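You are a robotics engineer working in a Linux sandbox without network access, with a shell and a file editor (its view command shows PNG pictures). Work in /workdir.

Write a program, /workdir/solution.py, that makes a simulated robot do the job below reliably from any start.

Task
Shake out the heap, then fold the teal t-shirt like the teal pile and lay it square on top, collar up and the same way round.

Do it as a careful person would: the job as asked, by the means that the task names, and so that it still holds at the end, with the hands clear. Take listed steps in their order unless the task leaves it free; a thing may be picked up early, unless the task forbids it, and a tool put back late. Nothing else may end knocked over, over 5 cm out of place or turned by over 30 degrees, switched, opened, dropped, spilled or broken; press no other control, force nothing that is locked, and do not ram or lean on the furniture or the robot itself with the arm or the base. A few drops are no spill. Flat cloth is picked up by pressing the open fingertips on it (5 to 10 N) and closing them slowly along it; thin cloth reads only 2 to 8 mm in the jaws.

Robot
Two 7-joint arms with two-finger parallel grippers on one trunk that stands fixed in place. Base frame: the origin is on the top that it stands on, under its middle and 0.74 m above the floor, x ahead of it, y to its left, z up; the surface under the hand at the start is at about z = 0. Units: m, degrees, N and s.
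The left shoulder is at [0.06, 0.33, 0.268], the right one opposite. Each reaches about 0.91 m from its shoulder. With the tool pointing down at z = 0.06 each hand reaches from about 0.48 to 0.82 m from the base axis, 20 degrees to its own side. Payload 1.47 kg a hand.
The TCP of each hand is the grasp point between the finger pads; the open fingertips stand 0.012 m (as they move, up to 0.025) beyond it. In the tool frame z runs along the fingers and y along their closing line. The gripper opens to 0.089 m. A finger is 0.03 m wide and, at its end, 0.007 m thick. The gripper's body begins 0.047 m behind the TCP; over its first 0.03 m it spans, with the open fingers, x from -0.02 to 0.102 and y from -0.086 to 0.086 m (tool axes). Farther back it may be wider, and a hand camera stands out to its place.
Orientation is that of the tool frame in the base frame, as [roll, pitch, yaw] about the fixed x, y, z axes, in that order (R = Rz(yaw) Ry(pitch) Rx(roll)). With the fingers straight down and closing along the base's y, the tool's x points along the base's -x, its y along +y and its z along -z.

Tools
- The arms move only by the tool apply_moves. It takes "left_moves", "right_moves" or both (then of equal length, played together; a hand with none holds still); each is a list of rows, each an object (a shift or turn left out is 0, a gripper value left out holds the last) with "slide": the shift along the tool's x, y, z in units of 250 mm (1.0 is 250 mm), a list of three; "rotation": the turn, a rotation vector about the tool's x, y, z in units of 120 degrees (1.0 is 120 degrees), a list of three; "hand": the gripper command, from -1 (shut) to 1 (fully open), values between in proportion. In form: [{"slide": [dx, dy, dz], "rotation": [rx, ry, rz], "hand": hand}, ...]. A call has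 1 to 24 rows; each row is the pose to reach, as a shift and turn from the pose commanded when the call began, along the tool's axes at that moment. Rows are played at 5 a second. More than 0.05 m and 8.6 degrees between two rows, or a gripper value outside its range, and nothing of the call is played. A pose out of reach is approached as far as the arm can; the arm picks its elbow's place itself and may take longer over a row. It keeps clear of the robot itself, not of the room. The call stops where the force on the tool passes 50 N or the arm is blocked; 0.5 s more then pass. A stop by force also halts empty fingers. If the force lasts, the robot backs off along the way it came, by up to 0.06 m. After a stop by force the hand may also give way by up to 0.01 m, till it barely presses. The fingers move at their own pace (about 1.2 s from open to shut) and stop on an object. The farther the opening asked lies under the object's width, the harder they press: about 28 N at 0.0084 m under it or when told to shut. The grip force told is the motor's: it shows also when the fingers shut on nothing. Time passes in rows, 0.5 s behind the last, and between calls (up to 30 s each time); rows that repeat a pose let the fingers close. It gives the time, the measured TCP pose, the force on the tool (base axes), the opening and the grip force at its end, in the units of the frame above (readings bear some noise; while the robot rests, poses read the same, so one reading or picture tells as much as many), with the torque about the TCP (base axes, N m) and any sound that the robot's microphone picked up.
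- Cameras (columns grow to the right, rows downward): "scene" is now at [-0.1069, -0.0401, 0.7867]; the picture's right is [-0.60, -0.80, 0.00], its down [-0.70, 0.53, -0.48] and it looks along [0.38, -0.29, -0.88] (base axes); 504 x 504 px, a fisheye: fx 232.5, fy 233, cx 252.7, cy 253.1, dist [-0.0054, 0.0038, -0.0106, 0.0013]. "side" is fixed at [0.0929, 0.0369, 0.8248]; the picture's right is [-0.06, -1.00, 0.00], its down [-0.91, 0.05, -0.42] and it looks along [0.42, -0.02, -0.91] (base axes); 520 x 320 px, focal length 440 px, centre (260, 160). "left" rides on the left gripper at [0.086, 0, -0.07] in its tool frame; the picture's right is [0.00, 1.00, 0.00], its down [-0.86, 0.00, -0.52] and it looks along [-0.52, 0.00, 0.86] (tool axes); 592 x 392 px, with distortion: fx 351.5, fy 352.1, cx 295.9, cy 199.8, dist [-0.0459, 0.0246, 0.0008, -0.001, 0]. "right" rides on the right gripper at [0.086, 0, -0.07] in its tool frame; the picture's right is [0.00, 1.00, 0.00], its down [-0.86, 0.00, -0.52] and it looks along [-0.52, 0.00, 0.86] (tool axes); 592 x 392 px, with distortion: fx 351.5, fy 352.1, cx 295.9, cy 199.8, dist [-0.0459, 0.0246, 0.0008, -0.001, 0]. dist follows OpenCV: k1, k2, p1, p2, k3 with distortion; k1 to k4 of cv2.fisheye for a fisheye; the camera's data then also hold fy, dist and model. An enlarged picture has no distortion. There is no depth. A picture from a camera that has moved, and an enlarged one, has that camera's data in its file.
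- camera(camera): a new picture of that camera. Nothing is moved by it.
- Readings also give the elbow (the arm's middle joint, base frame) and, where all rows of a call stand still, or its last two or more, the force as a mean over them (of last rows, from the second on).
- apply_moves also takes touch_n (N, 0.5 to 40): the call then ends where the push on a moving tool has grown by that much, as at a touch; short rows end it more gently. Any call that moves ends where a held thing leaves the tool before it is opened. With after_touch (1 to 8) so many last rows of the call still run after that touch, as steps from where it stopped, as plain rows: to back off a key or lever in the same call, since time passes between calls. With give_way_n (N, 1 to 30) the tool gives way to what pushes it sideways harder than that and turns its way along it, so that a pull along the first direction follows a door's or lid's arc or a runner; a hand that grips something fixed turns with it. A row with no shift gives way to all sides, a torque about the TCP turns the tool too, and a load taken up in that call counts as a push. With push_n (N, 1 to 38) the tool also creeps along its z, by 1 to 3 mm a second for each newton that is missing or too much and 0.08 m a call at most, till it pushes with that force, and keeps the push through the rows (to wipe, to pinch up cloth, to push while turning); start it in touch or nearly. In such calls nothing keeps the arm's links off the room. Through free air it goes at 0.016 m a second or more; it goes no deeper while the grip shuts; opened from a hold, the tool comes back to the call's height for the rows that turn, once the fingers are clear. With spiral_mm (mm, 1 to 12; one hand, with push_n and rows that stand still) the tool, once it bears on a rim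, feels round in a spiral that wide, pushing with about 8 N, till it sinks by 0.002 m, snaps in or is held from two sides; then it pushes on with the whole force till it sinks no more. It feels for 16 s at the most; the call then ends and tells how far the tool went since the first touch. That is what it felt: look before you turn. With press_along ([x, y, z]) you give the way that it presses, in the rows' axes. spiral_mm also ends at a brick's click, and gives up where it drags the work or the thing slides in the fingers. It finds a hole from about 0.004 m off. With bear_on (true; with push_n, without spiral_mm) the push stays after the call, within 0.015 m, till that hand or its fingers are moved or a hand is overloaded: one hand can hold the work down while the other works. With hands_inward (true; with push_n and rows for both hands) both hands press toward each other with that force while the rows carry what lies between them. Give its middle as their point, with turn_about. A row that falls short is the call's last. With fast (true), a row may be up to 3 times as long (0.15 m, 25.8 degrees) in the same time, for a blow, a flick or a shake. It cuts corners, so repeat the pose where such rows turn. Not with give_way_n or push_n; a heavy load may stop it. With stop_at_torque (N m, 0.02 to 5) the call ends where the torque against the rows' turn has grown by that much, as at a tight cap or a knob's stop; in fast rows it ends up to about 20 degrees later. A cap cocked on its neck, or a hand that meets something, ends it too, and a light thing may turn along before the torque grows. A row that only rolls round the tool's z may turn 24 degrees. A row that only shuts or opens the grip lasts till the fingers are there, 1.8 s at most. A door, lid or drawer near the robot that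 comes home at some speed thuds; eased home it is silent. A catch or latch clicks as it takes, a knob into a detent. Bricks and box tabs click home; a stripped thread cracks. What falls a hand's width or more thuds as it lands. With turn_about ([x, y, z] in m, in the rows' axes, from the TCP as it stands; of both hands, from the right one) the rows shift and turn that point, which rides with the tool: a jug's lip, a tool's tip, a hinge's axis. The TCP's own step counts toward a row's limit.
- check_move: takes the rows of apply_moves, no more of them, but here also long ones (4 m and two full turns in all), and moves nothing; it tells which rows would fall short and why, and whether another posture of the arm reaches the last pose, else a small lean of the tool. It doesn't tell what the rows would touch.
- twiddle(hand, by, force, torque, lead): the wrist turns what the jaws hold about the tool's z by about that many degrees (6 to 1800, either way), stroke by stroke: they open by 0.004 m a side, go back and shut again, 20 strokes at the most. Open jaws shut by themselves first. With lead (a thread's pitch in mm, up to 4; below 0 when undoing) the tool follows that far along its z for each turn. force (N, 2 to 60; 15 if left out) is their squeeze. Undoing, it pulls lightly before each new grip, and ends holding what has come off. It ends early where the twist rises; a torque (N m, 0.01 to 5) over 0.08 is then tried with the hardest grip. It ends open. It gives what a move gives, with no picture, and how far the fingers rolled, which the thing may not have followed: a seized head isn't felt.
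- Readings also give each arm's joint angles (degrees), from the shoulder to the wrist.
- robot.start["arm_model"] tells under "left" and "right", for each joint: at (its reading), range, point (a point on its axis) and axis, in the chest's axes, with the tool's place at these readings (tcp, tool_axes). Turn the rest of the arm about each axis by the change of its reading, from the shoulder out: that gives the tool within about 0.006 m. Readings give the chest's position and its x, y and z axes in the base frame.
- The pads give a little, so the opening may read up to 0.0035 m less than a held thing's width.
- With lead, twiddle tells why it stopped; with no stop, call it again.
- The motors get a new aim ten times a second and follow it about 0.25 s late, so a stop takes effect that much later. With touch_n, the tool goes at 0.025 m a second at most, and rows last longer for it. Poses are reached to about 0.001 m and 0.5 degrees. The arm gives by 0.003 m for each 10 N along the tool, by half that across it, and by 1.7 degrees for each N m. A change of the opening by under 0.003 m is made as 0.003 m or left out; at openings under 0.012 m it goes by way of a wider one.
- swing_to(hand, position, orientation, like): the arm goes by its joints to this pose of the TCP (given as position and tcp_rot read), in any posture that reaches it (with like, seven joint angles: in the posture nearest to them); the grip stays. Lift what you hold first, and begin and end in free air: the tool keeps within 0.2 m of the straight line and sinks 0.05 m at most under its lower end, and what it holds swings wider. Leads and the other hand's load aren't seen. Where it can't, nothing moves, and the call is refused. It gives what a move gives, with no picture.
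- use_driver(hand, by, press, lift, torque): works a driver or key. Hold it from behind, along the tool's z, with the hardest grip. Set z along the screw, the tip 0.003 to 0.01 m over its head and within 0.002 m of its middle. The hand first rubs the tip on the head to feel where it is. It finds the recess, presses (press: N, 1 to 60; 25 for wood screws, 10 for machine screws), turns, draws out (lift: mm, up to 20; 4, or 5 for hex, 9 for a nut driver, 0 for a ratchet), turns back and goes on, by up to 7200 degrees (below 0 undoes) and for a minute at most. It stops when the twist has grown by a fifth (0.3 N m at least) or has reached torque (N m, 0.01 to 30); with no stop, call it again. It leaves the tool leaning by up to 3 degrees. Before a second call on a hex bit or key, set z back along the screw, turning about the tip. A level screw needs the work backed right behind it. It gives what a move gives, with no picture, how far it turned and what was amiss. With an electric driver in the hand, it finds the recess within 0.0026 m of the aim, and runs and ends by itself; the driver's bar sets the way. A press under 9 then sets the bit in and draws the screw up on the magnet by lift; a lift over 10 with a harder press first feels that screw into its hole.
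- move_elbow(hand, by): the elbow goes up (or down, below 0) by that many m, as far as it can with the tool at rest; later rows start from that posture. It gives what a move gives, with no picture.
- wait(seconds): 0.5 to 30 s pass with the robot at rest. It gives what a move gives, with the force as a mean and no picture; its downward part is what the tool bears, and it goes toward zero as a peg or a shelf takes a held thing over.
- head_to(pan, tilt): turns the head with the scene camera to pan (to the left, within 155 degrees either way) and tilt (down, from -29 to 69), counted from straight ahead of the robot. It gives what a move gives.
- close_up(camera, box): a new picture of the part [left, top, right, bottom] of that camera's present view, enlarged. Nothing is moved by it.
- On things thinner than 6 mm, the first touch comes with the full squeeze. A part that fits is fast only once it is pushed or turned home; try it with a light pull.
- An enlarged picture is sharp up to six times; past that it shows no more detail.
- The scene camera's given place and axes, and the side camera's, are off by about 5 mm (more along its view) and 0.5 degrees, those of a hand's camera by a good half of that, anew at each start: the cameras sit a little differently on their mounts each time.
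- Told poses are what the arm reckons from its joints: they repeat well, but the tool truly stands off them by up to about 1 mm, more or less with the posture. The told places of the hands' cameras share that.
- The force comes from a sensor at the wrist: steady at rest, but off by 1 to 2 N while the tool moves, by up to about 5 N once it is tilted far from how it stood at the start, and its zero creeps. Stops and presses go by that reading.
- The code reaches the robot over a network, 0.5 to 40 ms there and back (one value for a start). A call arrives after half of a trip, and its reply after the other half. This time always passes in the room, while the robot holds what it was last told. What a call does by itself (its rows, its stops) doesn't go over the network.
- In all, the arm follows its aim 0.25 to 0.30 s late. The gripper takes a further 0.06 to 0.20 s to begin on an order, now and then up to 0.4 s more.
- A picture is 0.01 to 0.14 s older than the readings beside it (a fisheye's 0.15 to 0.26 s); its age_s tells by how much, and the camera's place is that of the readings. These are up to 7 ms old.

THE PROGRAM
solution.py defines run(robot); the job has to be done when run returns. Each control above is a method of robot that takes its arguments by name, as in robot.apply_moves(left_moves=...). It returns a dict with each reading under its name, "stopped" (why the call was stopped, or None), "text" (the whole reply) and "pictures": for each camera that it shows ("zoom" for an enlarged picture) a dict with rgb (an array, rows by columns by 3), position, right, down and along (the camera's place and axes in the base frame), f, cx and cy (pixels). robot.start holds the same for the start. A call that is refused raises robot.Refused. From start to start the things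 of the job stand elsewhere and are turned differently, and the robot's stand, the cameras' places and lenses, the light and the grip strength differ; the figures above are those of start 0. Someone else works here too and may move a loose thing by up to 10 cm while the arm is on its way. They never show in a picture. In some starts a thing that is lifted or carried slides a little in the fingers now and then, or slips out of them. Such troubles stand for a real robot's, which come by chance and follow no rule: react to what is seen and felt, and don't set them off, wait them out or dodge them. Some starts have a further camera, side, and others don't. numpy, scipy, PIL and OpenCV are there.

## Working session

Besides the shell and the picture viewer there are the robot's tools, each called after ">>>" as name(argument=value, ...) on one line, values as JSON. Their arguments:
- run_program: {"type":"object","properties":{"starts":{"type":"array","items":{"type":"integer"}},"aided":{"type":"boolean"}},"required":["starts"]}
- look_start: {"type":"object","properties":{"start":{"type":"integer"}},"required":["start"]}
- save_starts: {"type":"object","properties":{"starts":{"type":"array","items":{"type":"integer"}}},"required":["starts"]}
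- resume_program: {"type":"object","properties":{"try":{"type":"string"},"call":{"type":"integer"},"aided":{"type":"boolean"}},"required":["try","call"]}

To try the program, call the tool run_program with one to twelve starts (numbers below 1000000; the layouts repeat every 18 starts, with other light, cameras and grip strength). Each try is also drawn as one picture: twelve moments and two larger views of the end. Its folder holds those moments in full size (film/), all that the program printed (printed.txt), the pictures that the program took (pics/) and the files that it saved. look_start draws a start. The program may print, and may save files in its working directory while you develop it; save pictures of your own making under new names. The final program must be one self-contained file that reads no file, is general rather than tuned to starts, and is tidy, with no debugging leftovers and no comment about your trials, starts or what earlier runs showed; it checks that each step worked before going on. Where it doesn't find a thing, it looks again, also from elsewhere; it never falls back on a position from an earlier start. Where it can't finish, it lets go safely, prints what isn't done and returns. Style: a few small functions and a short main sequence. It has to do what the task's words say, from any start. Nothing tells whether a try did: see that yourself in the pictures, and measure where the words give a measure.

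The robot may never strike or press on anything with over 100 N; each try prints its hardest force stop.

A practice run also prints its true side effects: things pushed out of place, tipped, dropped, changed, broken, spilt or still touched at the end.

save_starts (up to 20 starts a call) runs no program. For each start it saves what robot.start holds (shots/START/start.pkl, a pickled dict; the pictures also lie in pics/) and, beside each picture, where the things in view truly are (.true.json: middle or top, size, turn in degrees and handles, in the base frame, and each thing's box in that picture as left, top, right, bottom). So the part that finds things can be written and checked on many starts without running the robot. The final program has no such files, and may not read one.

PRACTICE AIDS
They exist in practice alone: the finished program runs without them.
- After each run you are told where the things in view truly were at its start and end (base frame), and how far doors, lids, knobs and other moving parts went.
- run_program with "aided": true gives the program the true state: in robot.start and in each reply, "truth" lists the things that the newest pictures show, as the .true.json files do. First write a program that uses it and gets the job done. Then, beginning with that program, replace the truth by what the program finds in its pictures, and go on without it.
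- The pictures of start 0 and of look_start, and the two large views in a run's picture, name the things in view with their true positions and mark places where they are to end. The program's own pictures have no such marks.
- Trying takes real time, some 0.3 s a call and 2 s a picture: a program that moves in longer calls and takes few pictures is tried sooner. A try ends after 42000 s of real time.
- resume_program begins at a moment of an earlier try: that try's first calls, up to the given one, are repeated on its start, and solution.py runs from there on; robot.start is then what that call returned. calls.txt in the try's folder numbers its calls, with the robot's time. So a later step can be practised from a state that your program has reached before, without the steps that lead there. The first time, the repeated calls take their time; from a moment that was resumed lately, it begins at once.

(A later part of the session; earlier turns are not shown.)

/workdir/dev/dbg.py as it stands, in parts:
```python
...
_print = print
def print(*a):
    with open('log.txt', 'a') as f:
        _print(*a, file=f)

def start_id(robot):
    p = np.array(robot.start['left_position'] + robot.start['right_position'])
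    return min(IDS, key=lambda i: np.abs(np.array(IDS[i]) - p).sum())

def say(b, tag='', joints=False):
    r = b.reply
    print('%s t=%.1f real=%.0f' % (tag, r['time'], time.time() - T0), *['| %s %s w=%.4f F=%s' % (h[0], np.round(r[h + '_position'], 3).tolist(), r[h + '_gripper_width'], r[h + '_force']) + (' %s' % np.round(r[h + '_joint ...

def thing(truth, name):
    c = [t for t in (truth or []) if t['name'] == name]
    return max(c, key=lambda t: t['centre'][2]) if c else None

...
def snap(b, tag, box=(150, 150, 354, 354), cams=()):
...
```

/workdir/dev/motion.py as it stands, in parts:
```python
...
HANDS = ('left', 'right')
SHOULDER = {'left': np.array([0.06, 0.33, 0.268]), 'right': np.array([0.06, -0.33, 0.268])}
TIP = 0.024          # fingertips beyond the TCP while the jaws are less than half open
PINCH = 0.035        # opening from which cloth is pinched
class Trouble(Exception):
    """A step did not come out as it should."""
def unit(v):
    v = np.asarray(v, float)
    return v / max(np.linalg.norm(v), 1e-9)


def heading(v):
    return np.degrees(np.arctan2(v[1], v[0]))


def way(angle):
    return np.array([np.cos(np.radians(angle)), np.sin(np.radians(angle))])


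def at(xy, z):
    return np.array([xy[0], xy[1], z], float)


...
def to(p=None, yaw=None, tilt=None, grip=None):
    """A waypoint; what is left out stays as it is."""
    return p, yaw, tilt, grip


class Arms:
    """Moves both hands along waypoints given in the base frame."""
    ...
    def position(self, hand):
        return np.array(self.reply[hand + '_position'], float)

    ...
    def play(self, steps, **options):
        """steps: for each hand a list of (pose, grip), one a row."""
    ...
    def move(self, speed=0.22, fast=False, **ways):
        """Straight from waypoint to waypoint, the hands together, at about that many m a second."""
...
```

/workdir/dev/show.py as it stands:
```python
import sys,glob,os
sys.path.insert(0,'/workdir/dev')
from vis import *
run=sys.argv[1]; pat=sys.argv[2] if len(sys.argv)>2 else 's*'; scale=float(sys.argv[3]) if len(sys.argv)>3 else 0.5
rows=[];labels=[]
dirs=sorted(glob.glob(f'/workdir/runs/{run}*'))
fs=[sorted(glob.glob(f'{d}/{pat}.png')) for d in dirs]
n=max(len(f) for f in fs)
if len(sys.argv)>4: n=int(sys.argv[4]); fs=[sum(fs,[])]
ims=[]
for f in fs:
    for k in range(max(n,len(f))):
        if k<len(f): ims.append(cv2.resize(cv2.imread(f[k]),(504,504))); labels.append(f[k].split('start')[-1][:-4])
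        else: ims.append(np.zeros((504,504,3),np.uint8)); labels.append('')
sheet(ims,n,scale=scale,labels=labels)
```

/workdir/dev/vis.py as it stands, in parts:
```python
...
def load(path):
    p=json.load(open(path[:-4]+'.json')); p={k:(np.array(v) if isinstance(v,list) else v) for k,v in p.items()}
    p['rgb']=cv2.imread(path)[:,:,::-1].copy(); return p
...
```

```bash
cd /workdir; for s in 3 11 1 0 9; do echo == $s; grep -v '^s0' runs/007_start$s/log.txt | sed -E 's/ w=[0-9.]+ F=\[[^]]*\]//g; s/ real=[0-9]+//; s/, /,/g; s/out of reach,approached as far as the arm can//g' | cut -c1-330; done;  python3 dev/show.py 007 's*' 0.5 6
```

```text
== 3
park t=4.7 | l [0.329,0.361,0.3] [-10,-41,2,140,2,82,-38] | r [0.33,-0.52,0.3] [7,-36,-32,132,-19,80,-46]
park2 t=7.9 | l [0.33,0.359,0.301] [-41,-47,24,140,18,85,64] | r [0.33,-0.521,0.3] [-19,-30,-13,132,-6,77,61]
hem t=10.1 | l [0.372,-0.048,0.25] [-55,-42,84,106,42,82,110] | r [0.369,-0.34,0.25] [-10,-33,7,143,4,70,85]
up t=12.8 | l [0.33,-0.051,0.53] [-74,-28,88,52,36,119,125] | r [0.33,-0.34,0.53] [-12,-25,5,89,3,116,84]
near t=14.2 | l [0.2,-0.049,0.5] [-34,-34,62,74,34,118,131] | r [0.2,-0.34,0.499] [-10,-45,2,104,1,126,82]
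lay t=18.0 | l [0.688,-0.048,0.049] [-125,-74,122,52,60,69,101] | r [0.688,-0.341,0.047] [-7,43,8,86,-6,52,93]
park3 t=20.6 | l [0.331,0.361,0.299] [-56,-52,32,139,25,88,55] | r [0.331,-0.52,0.301] [-27,-29,-6,132,-3,77,58]
== 11
park t=4.6 | l [0.329,0.36,0.3] [-10,-42,2,140,1,81,-38] | r [0.329,-0.52,0.299] [7,-36,-32,132,-19,80,-46]
park2 t=7.0 | l [0.33,0.36,0.3] [-41,-47,24,140,18,85,64] | r [0.33,-0.52,0.3] [-21,-30,-11,132,-6,77,61]
pair 0.10 t=10.6 | l [0.29,-0.099,0.2] [-44,-54,83,112,54,82,114] | r [0.288,-0.301,0.2] [-7,-52,12,161,10,70,87]
pair 0.08 t=12.7 | l [0.288,-0.121,0.041] [-53,-60,105,115,67,65,111] | r [0.29,-0.28,0.039] [-4,-22,22,174,18,29,91]
pair 0.07 t=14.3 | l [0.291,-0.13,0.038] [-54,-61,106,113,67,65,112] | r [0.29,-0.27,0.04] [-3,-22,24,174,19,28,92]
pair 0.06 t=15.0 | l [0.29,-0.14,0.04] [-55,-61,107,111,66,66,114] | r [0.29,-0.26,0.04] [-1,-22,25,174,20,27,94]
pair 0.05 t=15.9 | l [0.29,-0.146,0.04] [-55,-61,107,111,68,65,114] | r [0.29,-0.252,0.039] [0,-21,24,174,22,27,94]
near 0.27 t=16.9 | l [0.268,-0.135,0.041] [-52,-57,108,114,63,64,116] | r [0.27,-0.268,0.041] [-2,-24,26,174,17,35,96]
near 0.25 t=18.0 | l [0.251,-0.129,0.04] [-51,-51,111,117,58,57,119] | r [0.25,-0.27,0.041] [-2,-26,25,175,18,40,96]
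near 0.23 t=18.9 | l [0.229,-0.13,0.04] [-48,-48,112,120,58,55,122] | r [0.23,-0.271,0.04] [-2,-26,26,174,17,45,98]
near 0.21 t=19.8 | l [0.211,-0.13,0.04] [-46,-45,114,121,54,52,125] | r [0.21,-0.27,0.04] [0,-27,28,174,17,49,100]
mid t=23.2 | l [0.448,-0.131,0.25] [-87,-44,111,76,40,85,118] | r [0.45,-0.27,0.249] [-10,-16,17,129,5,66,95]
far t=25.4 | l [0.681,-0.127,0.058] [-120,-74,125,52,62,58,105] | r [0.68,-0.27,0.06] [-5,41,13,88,-11,52,102]
up t=28.1 | l [0.551,-0.13,0.33] [-108,-49,114,51,47,90,116] | r [0.551,-0.269,0.329] [-8,3,15,97,-1,80,98]
pile t=32.0 | l [0.191,0.27,0.308] [-14,-70,17,146,14,106,85] | r [0.191,0.13,0.311] [11,-1,63,104,1,76,164]
pile2 t=34.8 | l [0.42,0.271,0.111] [-35,-12,45,148,13,42,89] | r [0.419,0.131,0.111] [17,37,44,96,-29,59,160]
== 1
park t=4.6 | l [0.33,0.361,0.3] [12,-43,-13,140,-9,82,-26] | r [0.33,-0.52,0.3] [-10,-31,-20,132,-10,78,-55]
park2 t=7.9 | l [0.33,0.36,0.3] [-20,-42,10,140,7,82,77] | r [0.33,-0.519,0.299] [-35,-29,0,132,0,77,55]
up t=10.6 | l [0.548,-0.031,0.331] [12,35,43,59,-23,93,137] | r [0.549,-0.17,0.33] [-15,9,36,91,-5,82,112]
pile t=14.6 | l [0.169,0.35,0.308] [-9,-64,-1,146,0,110,81] | r [0.17,0.209,0.312] [48,17,37,85,-10,81,175]
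pile2 t=17.4 | l [0.401,0.351,0.11] [-10,-14,7,153,2,41,85] | r [0.398,0.211,0.111] [39,42,26,80,-20,62,159]
== 0
park t=4.7 | l [0.33,0.36,0.3] [-9,-42,2,140,1,81,-38] | r [0.33,-0.521,0.3] [7,-36,-32,131,-18,80,-47]
sl t=8.9 | l [0.54,-0.021,0.2] [9,30,35,87,-17,69,72] | r [0.36,-0.12,0.2] [66,-21,-28,140,-12,59,-135]
up t=11.8 | l [0.469,-0.0,0.399] [12,14,33,74,-8,94,99] | r [0.419,-0.369,0.399] [53,-31,-41,109,-20,96,-155]
turn t=15.4 | l [0.63,0.0,0.33] [10,39,38,54,-24,86,35] | r [0.26,0.028,0.332] [59,-14,1,114,0,79,-100]
lay t=18.4 | l [0.612,-0.25,0.133] [31,63,33,51,-37,47,56] | r [0.24,-0.22,0.131] [45,-53,-15,173,-14,60,-117]
park t=23.4 | l [0.33,0.36,0.299] [-20,-42,9,140,6,82,56] | r [0.331,-0.519,0.301] [-16,-30,-15,132,-8,78,-7]
swap t=29.1 | l [0.279,0.03,0.25] [56,-20,-2,133,-1,67,-126] | r [0.59,-0.0,0.251] [18,32,20,71,-11,78,38]
swapdown t=31.1 | l [0.28,0.03,0.131] [56,-10,-2,146,0,45,-126] | r [0.59,0.001,0.13] [18,37,19,83,-12,62,39]
swapup t=35.5 | l [0.351,-0.051,0.519] [57,10,-5,55,1,110,-168] | r [0.35,-0.339,0.519] [-1,-24,0,90,0,114,89]
== 9
park t=4.1 | l [0.33,0.36,0.3] [4,-42,-8,140,-5,82,-30] | r [0.331,-0.52,0.3] [19,-41,-40,131,-25,83,-40]
sl t=7.6 | l [0.54,-0.02,0.2] [19,27,21,87,-10,68,67] | r [0.36,-0.12,0.201] [83,-26,-44,139,-20,61,-128]
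up t=10.6 | l [0.47,0.001,0.4] [22,13,20,74,-4,94,96] | r [0.42,-0.372,0.398] [68,-40,-48,108,-28,100,-147]
turn t=13.6 | l [0.63,-0.0,0.33] [17,36,24,54,-15,84,32] | r [0.26,0.03,0.329] [73,-13,-11,114,-2,79,-97]
lay t=16.7 | l [0.61,-0.249,0.129] [37,60,19,54,-22,44,51] | r [0.241,-0.22,0.13] [54,-55,-26,172,-24,62,-110]
park t=21.8 | l [0.33,0.36,0.302] [-5,-41,-1,140,-1,82,65] | r [0.33,-0.52,0.299] [-5,-32,-24,132,-13,78,-2]
swap t=24.2 | l [0.28,0.03,0.25] [19,-23,31,133,12,68,63] | r [0.591,-0.001,0.254] [24,32,11,70,-6,79,35]
swapdown t=25.5 | l [0.28,0.03,0.131] [18,-12,36,145,10,46,66] | r [0.59,-0.001,0.129] [24,36,10,84,-7,61,36]
swapup t=29.2 | l [0.35,-0.05,0.52] [28,12,33,55,-8,111,37] | r [0.351,-0.341,0.52] [10,-24,-8,90,-3,114,92]
```

View /workdir/tmp/v.png

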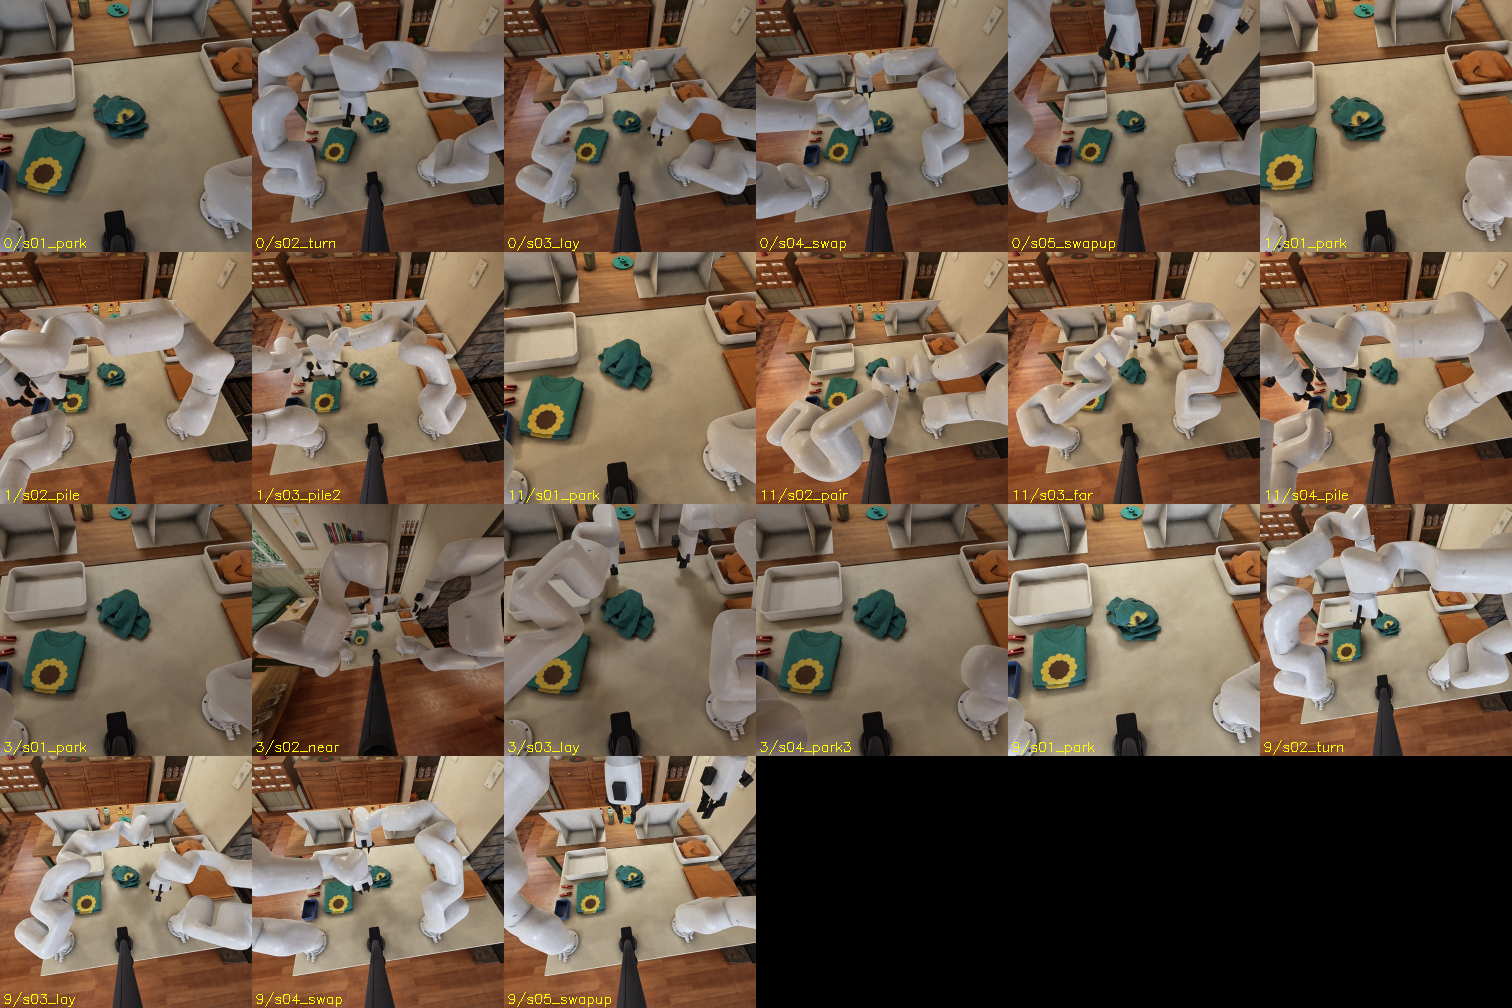

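```bash
cd /workdir; cat > dev/e5.py <<'EOF'

HIGH = (150, 60, 354, 300)
WIDE = (100, 100, 404, 404)
SIDE = {'left': 1, 'right': -1}
PARK = {'left': np.array([0.33, 0.36, 0.30]), 'right': np.array([0.33, -0.54, 0.30])}


def best_yaw(b, hand, xy, closing, camera=None):
    """Yaw whose jaws close along the heading `closing`, within the wrist's range."""
    reach = heading(np.asarray(xy[:2]) - SHOULDER[hand][:2])
    mid = reach + 180 * SIDE[hand]
    options = [closing - 90 + 180 * k for k in range(-4, 5)]
    options = [y for y in options if abs(y - mid) < 168]
    if camera is not None:
        return max(options, key=lambda y: way(y + 180) @ camera)
    return min(options, key=lambda y: abs(y - b.pose[hand][3]) + 0.3 * abs(y - mid))


def park(b, hands=HANDS):
    b.move(fast=True, **{h: [to(at(b.pose[h], max(0.16, b.pose[h][2]))), to(PARK[h], tilt=(0, 0))] for h in hands})


def pinch(b, spots, width=PINCH, push=7, top=0.012, tilt=None):
    tilt = tilt or {}
    b.move(fast=True, **{h: [to(at(xy, 0.17), yaw, tilt.get(h, (0, 0)), width)] + [to(at(xy, TIP + top + 0.03))] * 2 + [to(at(xy, TIP + top))] for h, (xy, yaw) in spots.items()})
    hold = 3 + int(top / 0.012)
    b.play({h: [(b.pose[h], width)] * hold + [(b.pose[h], 0.0)] for h in spots}, push_n=push)
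    for h in spots:
        b.pose[h][2] = b.position(h)[2]
    say(b, 'pinched')


def release(b, hands, width=PINCH):
    b.move(**{h: [to(grip=width), to(b.pose[h][:3] + [0, 0, 0.04])] for h in hands})


def both(centre, z, across, half, yaws=(None, None)):
    """Waypoints for both hands; across: heading from the right hand to the left."""
    return {h: to(at(np.asarray(centre) + SIDE[h] * half * way(across), z), y) for h, y in zip(HANDS, yaws)}


def chain(*points):
    return {h: [p[h] for p in points] for h in points[0]}


def shake(b):
    b.play({h: [(b.pose[h] + [dx, 0, dz, 0, 0, 0], None) for dx, dz in ((0.05, -0.08), (-0.03, 0), (0.05, -0.08), (-0.03, 0), (0, 0))] for h in HANDS}, fast=True)


def run(robot):
    try:
        job(robot)
    except Trouble as e:
        print('TROUBLE', e)
        _print('TROUBLE', e)


def job(robot):
    b = Arms(robot)
    sid = start_id(robot)
    V = {3: 0, 11: 1, 12: 2, 0: 1, 1: 0, 9: 2}[sid]
    b.reply = robot.head_to(pan=-8, tilt=58)
    s = thing(robot.start['truth'], 'teal t-shirt')
    pile = thing(robot.start['truth'], 'folded teal t-shirt')
    y0 = s['centre'][1] - 0.13
    C = lambda s: np.array(s['own_corners'])[:, :2]
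    c = C(s)
    swap = c[2, 1] > c[3, 1]
    A, B = (c[2], c[3]) if swap else (c[3], c[2])
    b.move(fast=True, left=to(at(A + [0.0, 0.1], 0.27), 130, grip=PINCH), right=to(at(B + [0, -0.05], 0.27), -5, grip=PINCH))
    pinch(b, {'left': (A, 205), 'right': (B, -5)})
    b.move(left=[to(at(A, 0.12)), to(at([0.47, y0 + 0.18], 0.40), 225)], right=[to(at(B, 0.12)), to(at([0.45, y0 - 0.18], 0.40), -10)])
    shake(b)
    snap(b, 'hang1', HIGH)
    if swap:
        b.move(**chain(both([0.45, y0 + 0.12], 0.37, 40, 0.18, (200, -10)), both([0.45, y0 + 0.21], 0.31, -3, 0.18, (175, -20)), both([0.435, y0 - 0.03], 0.09, -3, 0.18)))
    else:
        b.move(**chain(both([0.33, y0], 0.31, 90, 0.18), both([0.60, y0], 0.07, 90, 0.18)))
    release(b, HANDS)
    park(b)
    s = snap(b, 'laid1')
    c = C(s)
    across = unit(c[0] - c[1])
    along = np.array([across[1], -across[0]])
    if along @ (np.array(s['centre'][:2]) - c[0]) < 0:
        along = -along
    L, R = c[0] - 0.016 * across + 0.022 * along, c[1] + 0.016 * across + 0.022 * along
    half = np.linalg.norm(L - R) / 2
    yl, yr = best_yaw(b, 'left', L, heading(along), across if not swap else None), best_yaw(b, 'right', R, heading(along), -across if not swap else None)
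    if swap:
        yl, yr = best_yaw(b, 'left', L, heading(along), -across), best_yaw(b, 'right', R, heading(along), -across)
    print('yaws', yl, yr, 'half', half)
    pinch(b, {'left': (L, yl), 'right': (R, yr)})
    turn = 90 - heading(across) % 360
    mid = (L + R) / 2
    half = 0.137
    b.move(**chain(both(mid + 0.1 * along, 0.25, heading(across) % 360 + 0.3 * turn, half, (yl + 0.3 * turn, yr + 0.3 * turn)),
                   both([0.38, y0 + 0.05], 0.45, heading(across) % 360 + 0.7 * turn, half, (yl + 0.7 * turn, yr + 0.7 * turn)),
                   both([0.36, y0], 0.53, 90, half, (yl + turn, yr + turn))))
    shake(b)
    snap(b, 'hang2', HIGH)
    if V == 1:
        b.move(fast=True, **chain(both([0.40, y0], 0.50, 90, half), both([0.2, y0], 0.47, 90, half), both([0.2, y0], 0.45, 90, half), both([0.45, y0], 0.22, 90, half), both([0.62, y0], 0.08, 90, half)))
        b.move(**chain(both([0.675, y0], 0.032, 90, half)))
    else:
        b.move(**chain(both([0.21, y0], 0.50, 90, half), both([0.23, y0], 0.44, 90, half), both([0.63, y0], 0.07, 90, half), both([0.675, y0], 0.032, 90, half)))
    release(b, HANDS)
    park(b)
    s = snap(b, 'laid2')
    if s['lies_open'] < 0.75:
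        raise Trouble('not flat')
    c = C(s)
    hem = (c[0] + c[1]) / 2
    n = unit(c[0] - c[1])
    a = np.array([-n[1], n[0]])
    length = (np.array(s['neck'][:2]) - hem) @ a
    print('length', length, 'hem', np.linalg.norm(c[0] - c[1]))
    Q = lambda u, v: hem + u * a + v * n
    FOLD = 0.092

    def fold(hand, xy, u, v, side, closing, via=None):
        yaw = best_yaw(b, hand, xy, closing)
        pinch(b, {hand: (xy, yaw)})
        r = v - FOLD
        pts = [to(at(Q(u, side * (FOLD + r * np.cos(t))), TIP + 0.008 + 0.85 * r * np.sin(t))) for t in np.radians([30, 65, 100, 140, 180])]
        pts[-1][0][2] += 0.006
        b.move(**{hand: (via or []) + pts})
        release(b, [hand])

    def sleeves():
        for k, side, hand in ((3, 1, 'left'), (2, -1, 'right')):
            tip = c[k]
            xy = tip + 0.015 * unit(Q(length - 0.07, side * 0.14) - tip)
            via = [to(at(xy, 0.06)), to(at(Q(length - 0.12, side * 0.205), 0.05))]
            fold(hand, xy, length - 0.12, 0.205, side, heading(n), via)
            park(b, [hand])
            snap(b, 'sleeve')

    def hems():
        for side in (1, -1):
            fold('right', Q(0.018, side * 0.135), 0.018, 0.135, side, heading(n))
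        park(b, ['right'])
        return snap(b, 'hems')
    if V == 2:
        spots = {h: c[k] + 0.015 * unit(Q(length - 0.07, SIDE[h] * 0.14) - c[k]) for h, k in zip(HANDS, (3, 2))}
        pinch(b, {h: (xy, best_yaw(b, h, xy, heading(n))) for h, xy in spots.items()})
        b.move(**{h: [to(at(xy, 0.07)), to(at(Q(length - 0.12, SIDE[h] * 0.205), 0.035))] for h, xy in spots.items()})
        release(b, HANDS)
        park(b)
        s = snap(b, 'spread')
        c = C(s)
    if V == 1:
        hems(); sleeves()
    else:
        sleeves(); hems()
    s = snap(b, 'strip')
    c = C(s)
    neck = np.array(s['neck'][:2])
    hem = (c[0] + c[1]) / 2
    a = unit(neck - hem); n = np.array([a[1], -a[0]])
    length = np.linalg.norm(neck - hem)
    half = 0.075 if V == 2 else 0.068
    spots = {h: Q(length - 0.02, SIDE[h] * half) for h in HANDS}
    pinch(b, {h: (xy, best_yaw(b, h, xy, heading(n) if V == 2 else heading(a), -a if V == 2 else SIDE[h] * n)) for h, xy in spots.items()}, width=0.04, top=0.02)
    hd = heading(n)
    pull = 0.06
    r = (length - 0.04) / 2
    b.move(**chain(both(Q(length - 0.02 + pull, 0), 0.07, hd, half), *[both(Q(pull + 0.02 + r + r * np.cos(t), 0), TIP + 0.02 + 0.8 * r * np.sin(t), hd, half) for t in np.radians([45, 90, 135, 180])]))
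    release(b, HANDS)
    park(b)
    s = snap(b, 'halved')
    c = C(s)
    neck = np.array(s['neck'][:2])
    hem = (c[0] + c[1]) / 2
    if V == 2:
        spots = {h: Q(0.025, SIDE[h] * 0.078) for h in HANDS}
        pinch(b, {h: (xy, best_yaw(b, h, xy, heading(n), a)) for h, xy in spots.items()}, width=0.05, top=0.03, push=9)
        half, inset = 0.078, 0.025
    else:
        spots = {h: Q(0.018, SIDE[h] * 0.068) for h in HANDS}
        pinch(b, {h: (xy, best_yaw(b, h, xy, heading(a), SIDE[h] * n)) for h, xy in spots.items()}, width=0.05, top=0.03, push=9, tilt={h: a * 8 * V for h in HANDS})
        half, inset = 0.068, 0.018
    b.move(**chain(both(Q(0.05, 0), 0.13, hd, half), both(Q(0.15, 0), 0.30, hd, half)))
    snap(b, 'lifted', WIDE)
    pa = way(pile['yaw'] + 90)
    ph = pile['yaw'] + 180
    pc = np.array(pile['centre'][:2])
    yaws = [b.pose[h][3] + ph - hd for h in HANDS]
    reach = 0.225 - inset
    near = pc - 0.115 * pa
    b.move(**chain(both(near, 0.042 + TIP + reach + 0.03, ph, half, yaws),
                   *[both(near + reach * 0.92 * np.cos(t) * pa, 0.042 + TIP + 0.015 + reach * 0.85 * np.sin(t), ph, half) for t in np.radians([80, 55, 30])],
                   both(near + reach * pa, 0.042 + TIP + 0.012, ph, half)))
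    release(b, HANDS, 0.045)
    b.move(fast=True, left=[to(at(b.pose['left'], 0.2)), to(at([0.3, 0.55], 0.3))], right=[to(at(b.pose['right'], 0.2)), to(at([0.35, -0.3], 0.3))])
    snap(b, 'done')
EOF
cat dev/motion.py dev/dbg.py dev/e5.py > solution.py; python3 -c "import solution"
cat > dev/fake.py <<'EOF'
"""Kinematics-free stand-in for the robot: checks row limits and reach, and catches plain bugs."""
import pickle, numpy as np, copy
from scipy.spatial.transform import Rotation as Rot
class Refused(Exception): pass
class Fake:
    Refused = Refused
    def __init__(self, sid, pics=None):
        self.start = pickle.load(open(f'/workdir/shots/{sid}/start.pkl', 'rb'))
        import json
        self.start['truth'] = json.load(open(f'/workdir/shots/{sid}/pics/000_scene.true.json'))['things']
        self.r = {k: v for k, v in self.start.items() if k not in ('pictures', 'arm_model')}
        self.pics = pics or (lambda self, cam, box: (self.start['pictures']['scene'], self.start['truth']))
        self.calls = 0
    def reply(self, **kw):
        self.calls += 1
        return dict(copy.deepcopy(self.r), **kw)
    def head_to(self, pan, tilt):
        self.r['time'] += 1.5
        return self.reply(pictures={})
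    def wait(self, seconds):
        self.r['time'] += seconds
        return self.reply(pictures={})
    def close_up(self, camera, box):
        p, t = self.pics(self, camera, box)
        return self.reply(pictures={'zoom': p}, truth=t)
    def camera(self, camera):
        p, t = self.pics(self, camera, None)
        return self.reply(pictures={camera: p}, truth=t)
    def apply_moves(self, left_moves=None, right_moves=None, fast=False, **kw):
        assert not (left_moves and right_moves) or len(left_moves) == len(right_moves)
        for h, rows in (('left', left_moves), ('right', right_moves)):
            if not rows: continue
            assert 1 <= len(rows) <= 24
            p0 = np.array(self.r[h + '_position']); r0 = Rot.from_euler('xyz', self.r[h + '_tcp_rot'], degrees=True)
            lp, lr = p0, r0
            for i, row in enumerate(rows):
                p = p0 + r0.apply(np.array(row['slide']) * 0.25); r = r0 * Rot.from_rotvec(np.array(row['rotation']) * 120, degrees=True)
                d, a = np.linalg.norm(p - lp), np.degrees((lr.inv() * r).magnitude())
                if d > 0.05 * (3 if fast else 1) or a > 8.6 * (3 if fast else 1): raise Refused(f'{h} row {i}: {d:.3f} {a:.1f}')
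                if 'hand' in row: self.r[h + '_gripper_width'] = max(0.006, (row['hand'] + 1) * 0.0445); self.r['time'] += 0.3 * (d < 1e-3)
                lp, lr = p, r
            if 'push_n' in kw or 'touch_n' in kw: lp = np.array([lp[0], lp[1], max(0.028, lp[2] - 0.02)])
            self.r[h + '_position'] = lp.tolist(); self.r[h + '_tcp_rot'] = lr.as_euler('xyz', degrees=True).tolist()
        self.r['time'] += 0.55 + 0.2 * len(left_moves or right_moves)
        return self.reply(pictures={})
EOF
cd tmp; python3 - <<'EOF'
import sys; sys.path[:0]=['/workdir','/workdir/dev']
import solution, fake, numpy as np, os
for sid in (3,11,12,0,1,9):
    f=fake.Fake(sid); k=[0]
    sw=sid in (0,1,9)
    def pics(self,cam,box):
        k[0]+=1
        t={'name':'teal t-shirt','lies_open':0.9,'centre':[0.5,-0.2,0],'neck':[0.25,-0.2,0],'own_corners':[[0.69,-0.05,0],[0.69,-0.35,0],[0.36,-0.4,0],[0.36,0,0]]}
        if k[0]==2: t['own_corners'][:2]=[[0.29,0.0,0],[0.59,0.0,0]] if sw else [[0.35,-0.05,0],[0.35,-0.35,0]]
        return self.start['pictures']['scene'],[t]
    f.pics=pics
    solution.run(f); print(sid,f.r['time'],f.calls)
EOF
grep yaws log.txt; rm -f log.txt s*.pkl s0*.png s1*.png
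```

```text
3 113.29999999999987 60
11 111.24999999999987 61
12 123.99999999999983 67
0 112.49999999999987 60
1 113.94999999999987 59
9 125.24999999999983 66
yaws 270.0 -270.0 half 0.13399999999999998
yaws 270.0 -270.0 half 0.13399999999999998
yaws 270.0 -270.0 half 0.13399999999999998
yaws 180.0 -180.0 half 0.13399999999999998
yaws 180.0 -180.0 half 0.13399999999999998
yaws 180.0 -180.0 half 0.13399999999999998
```

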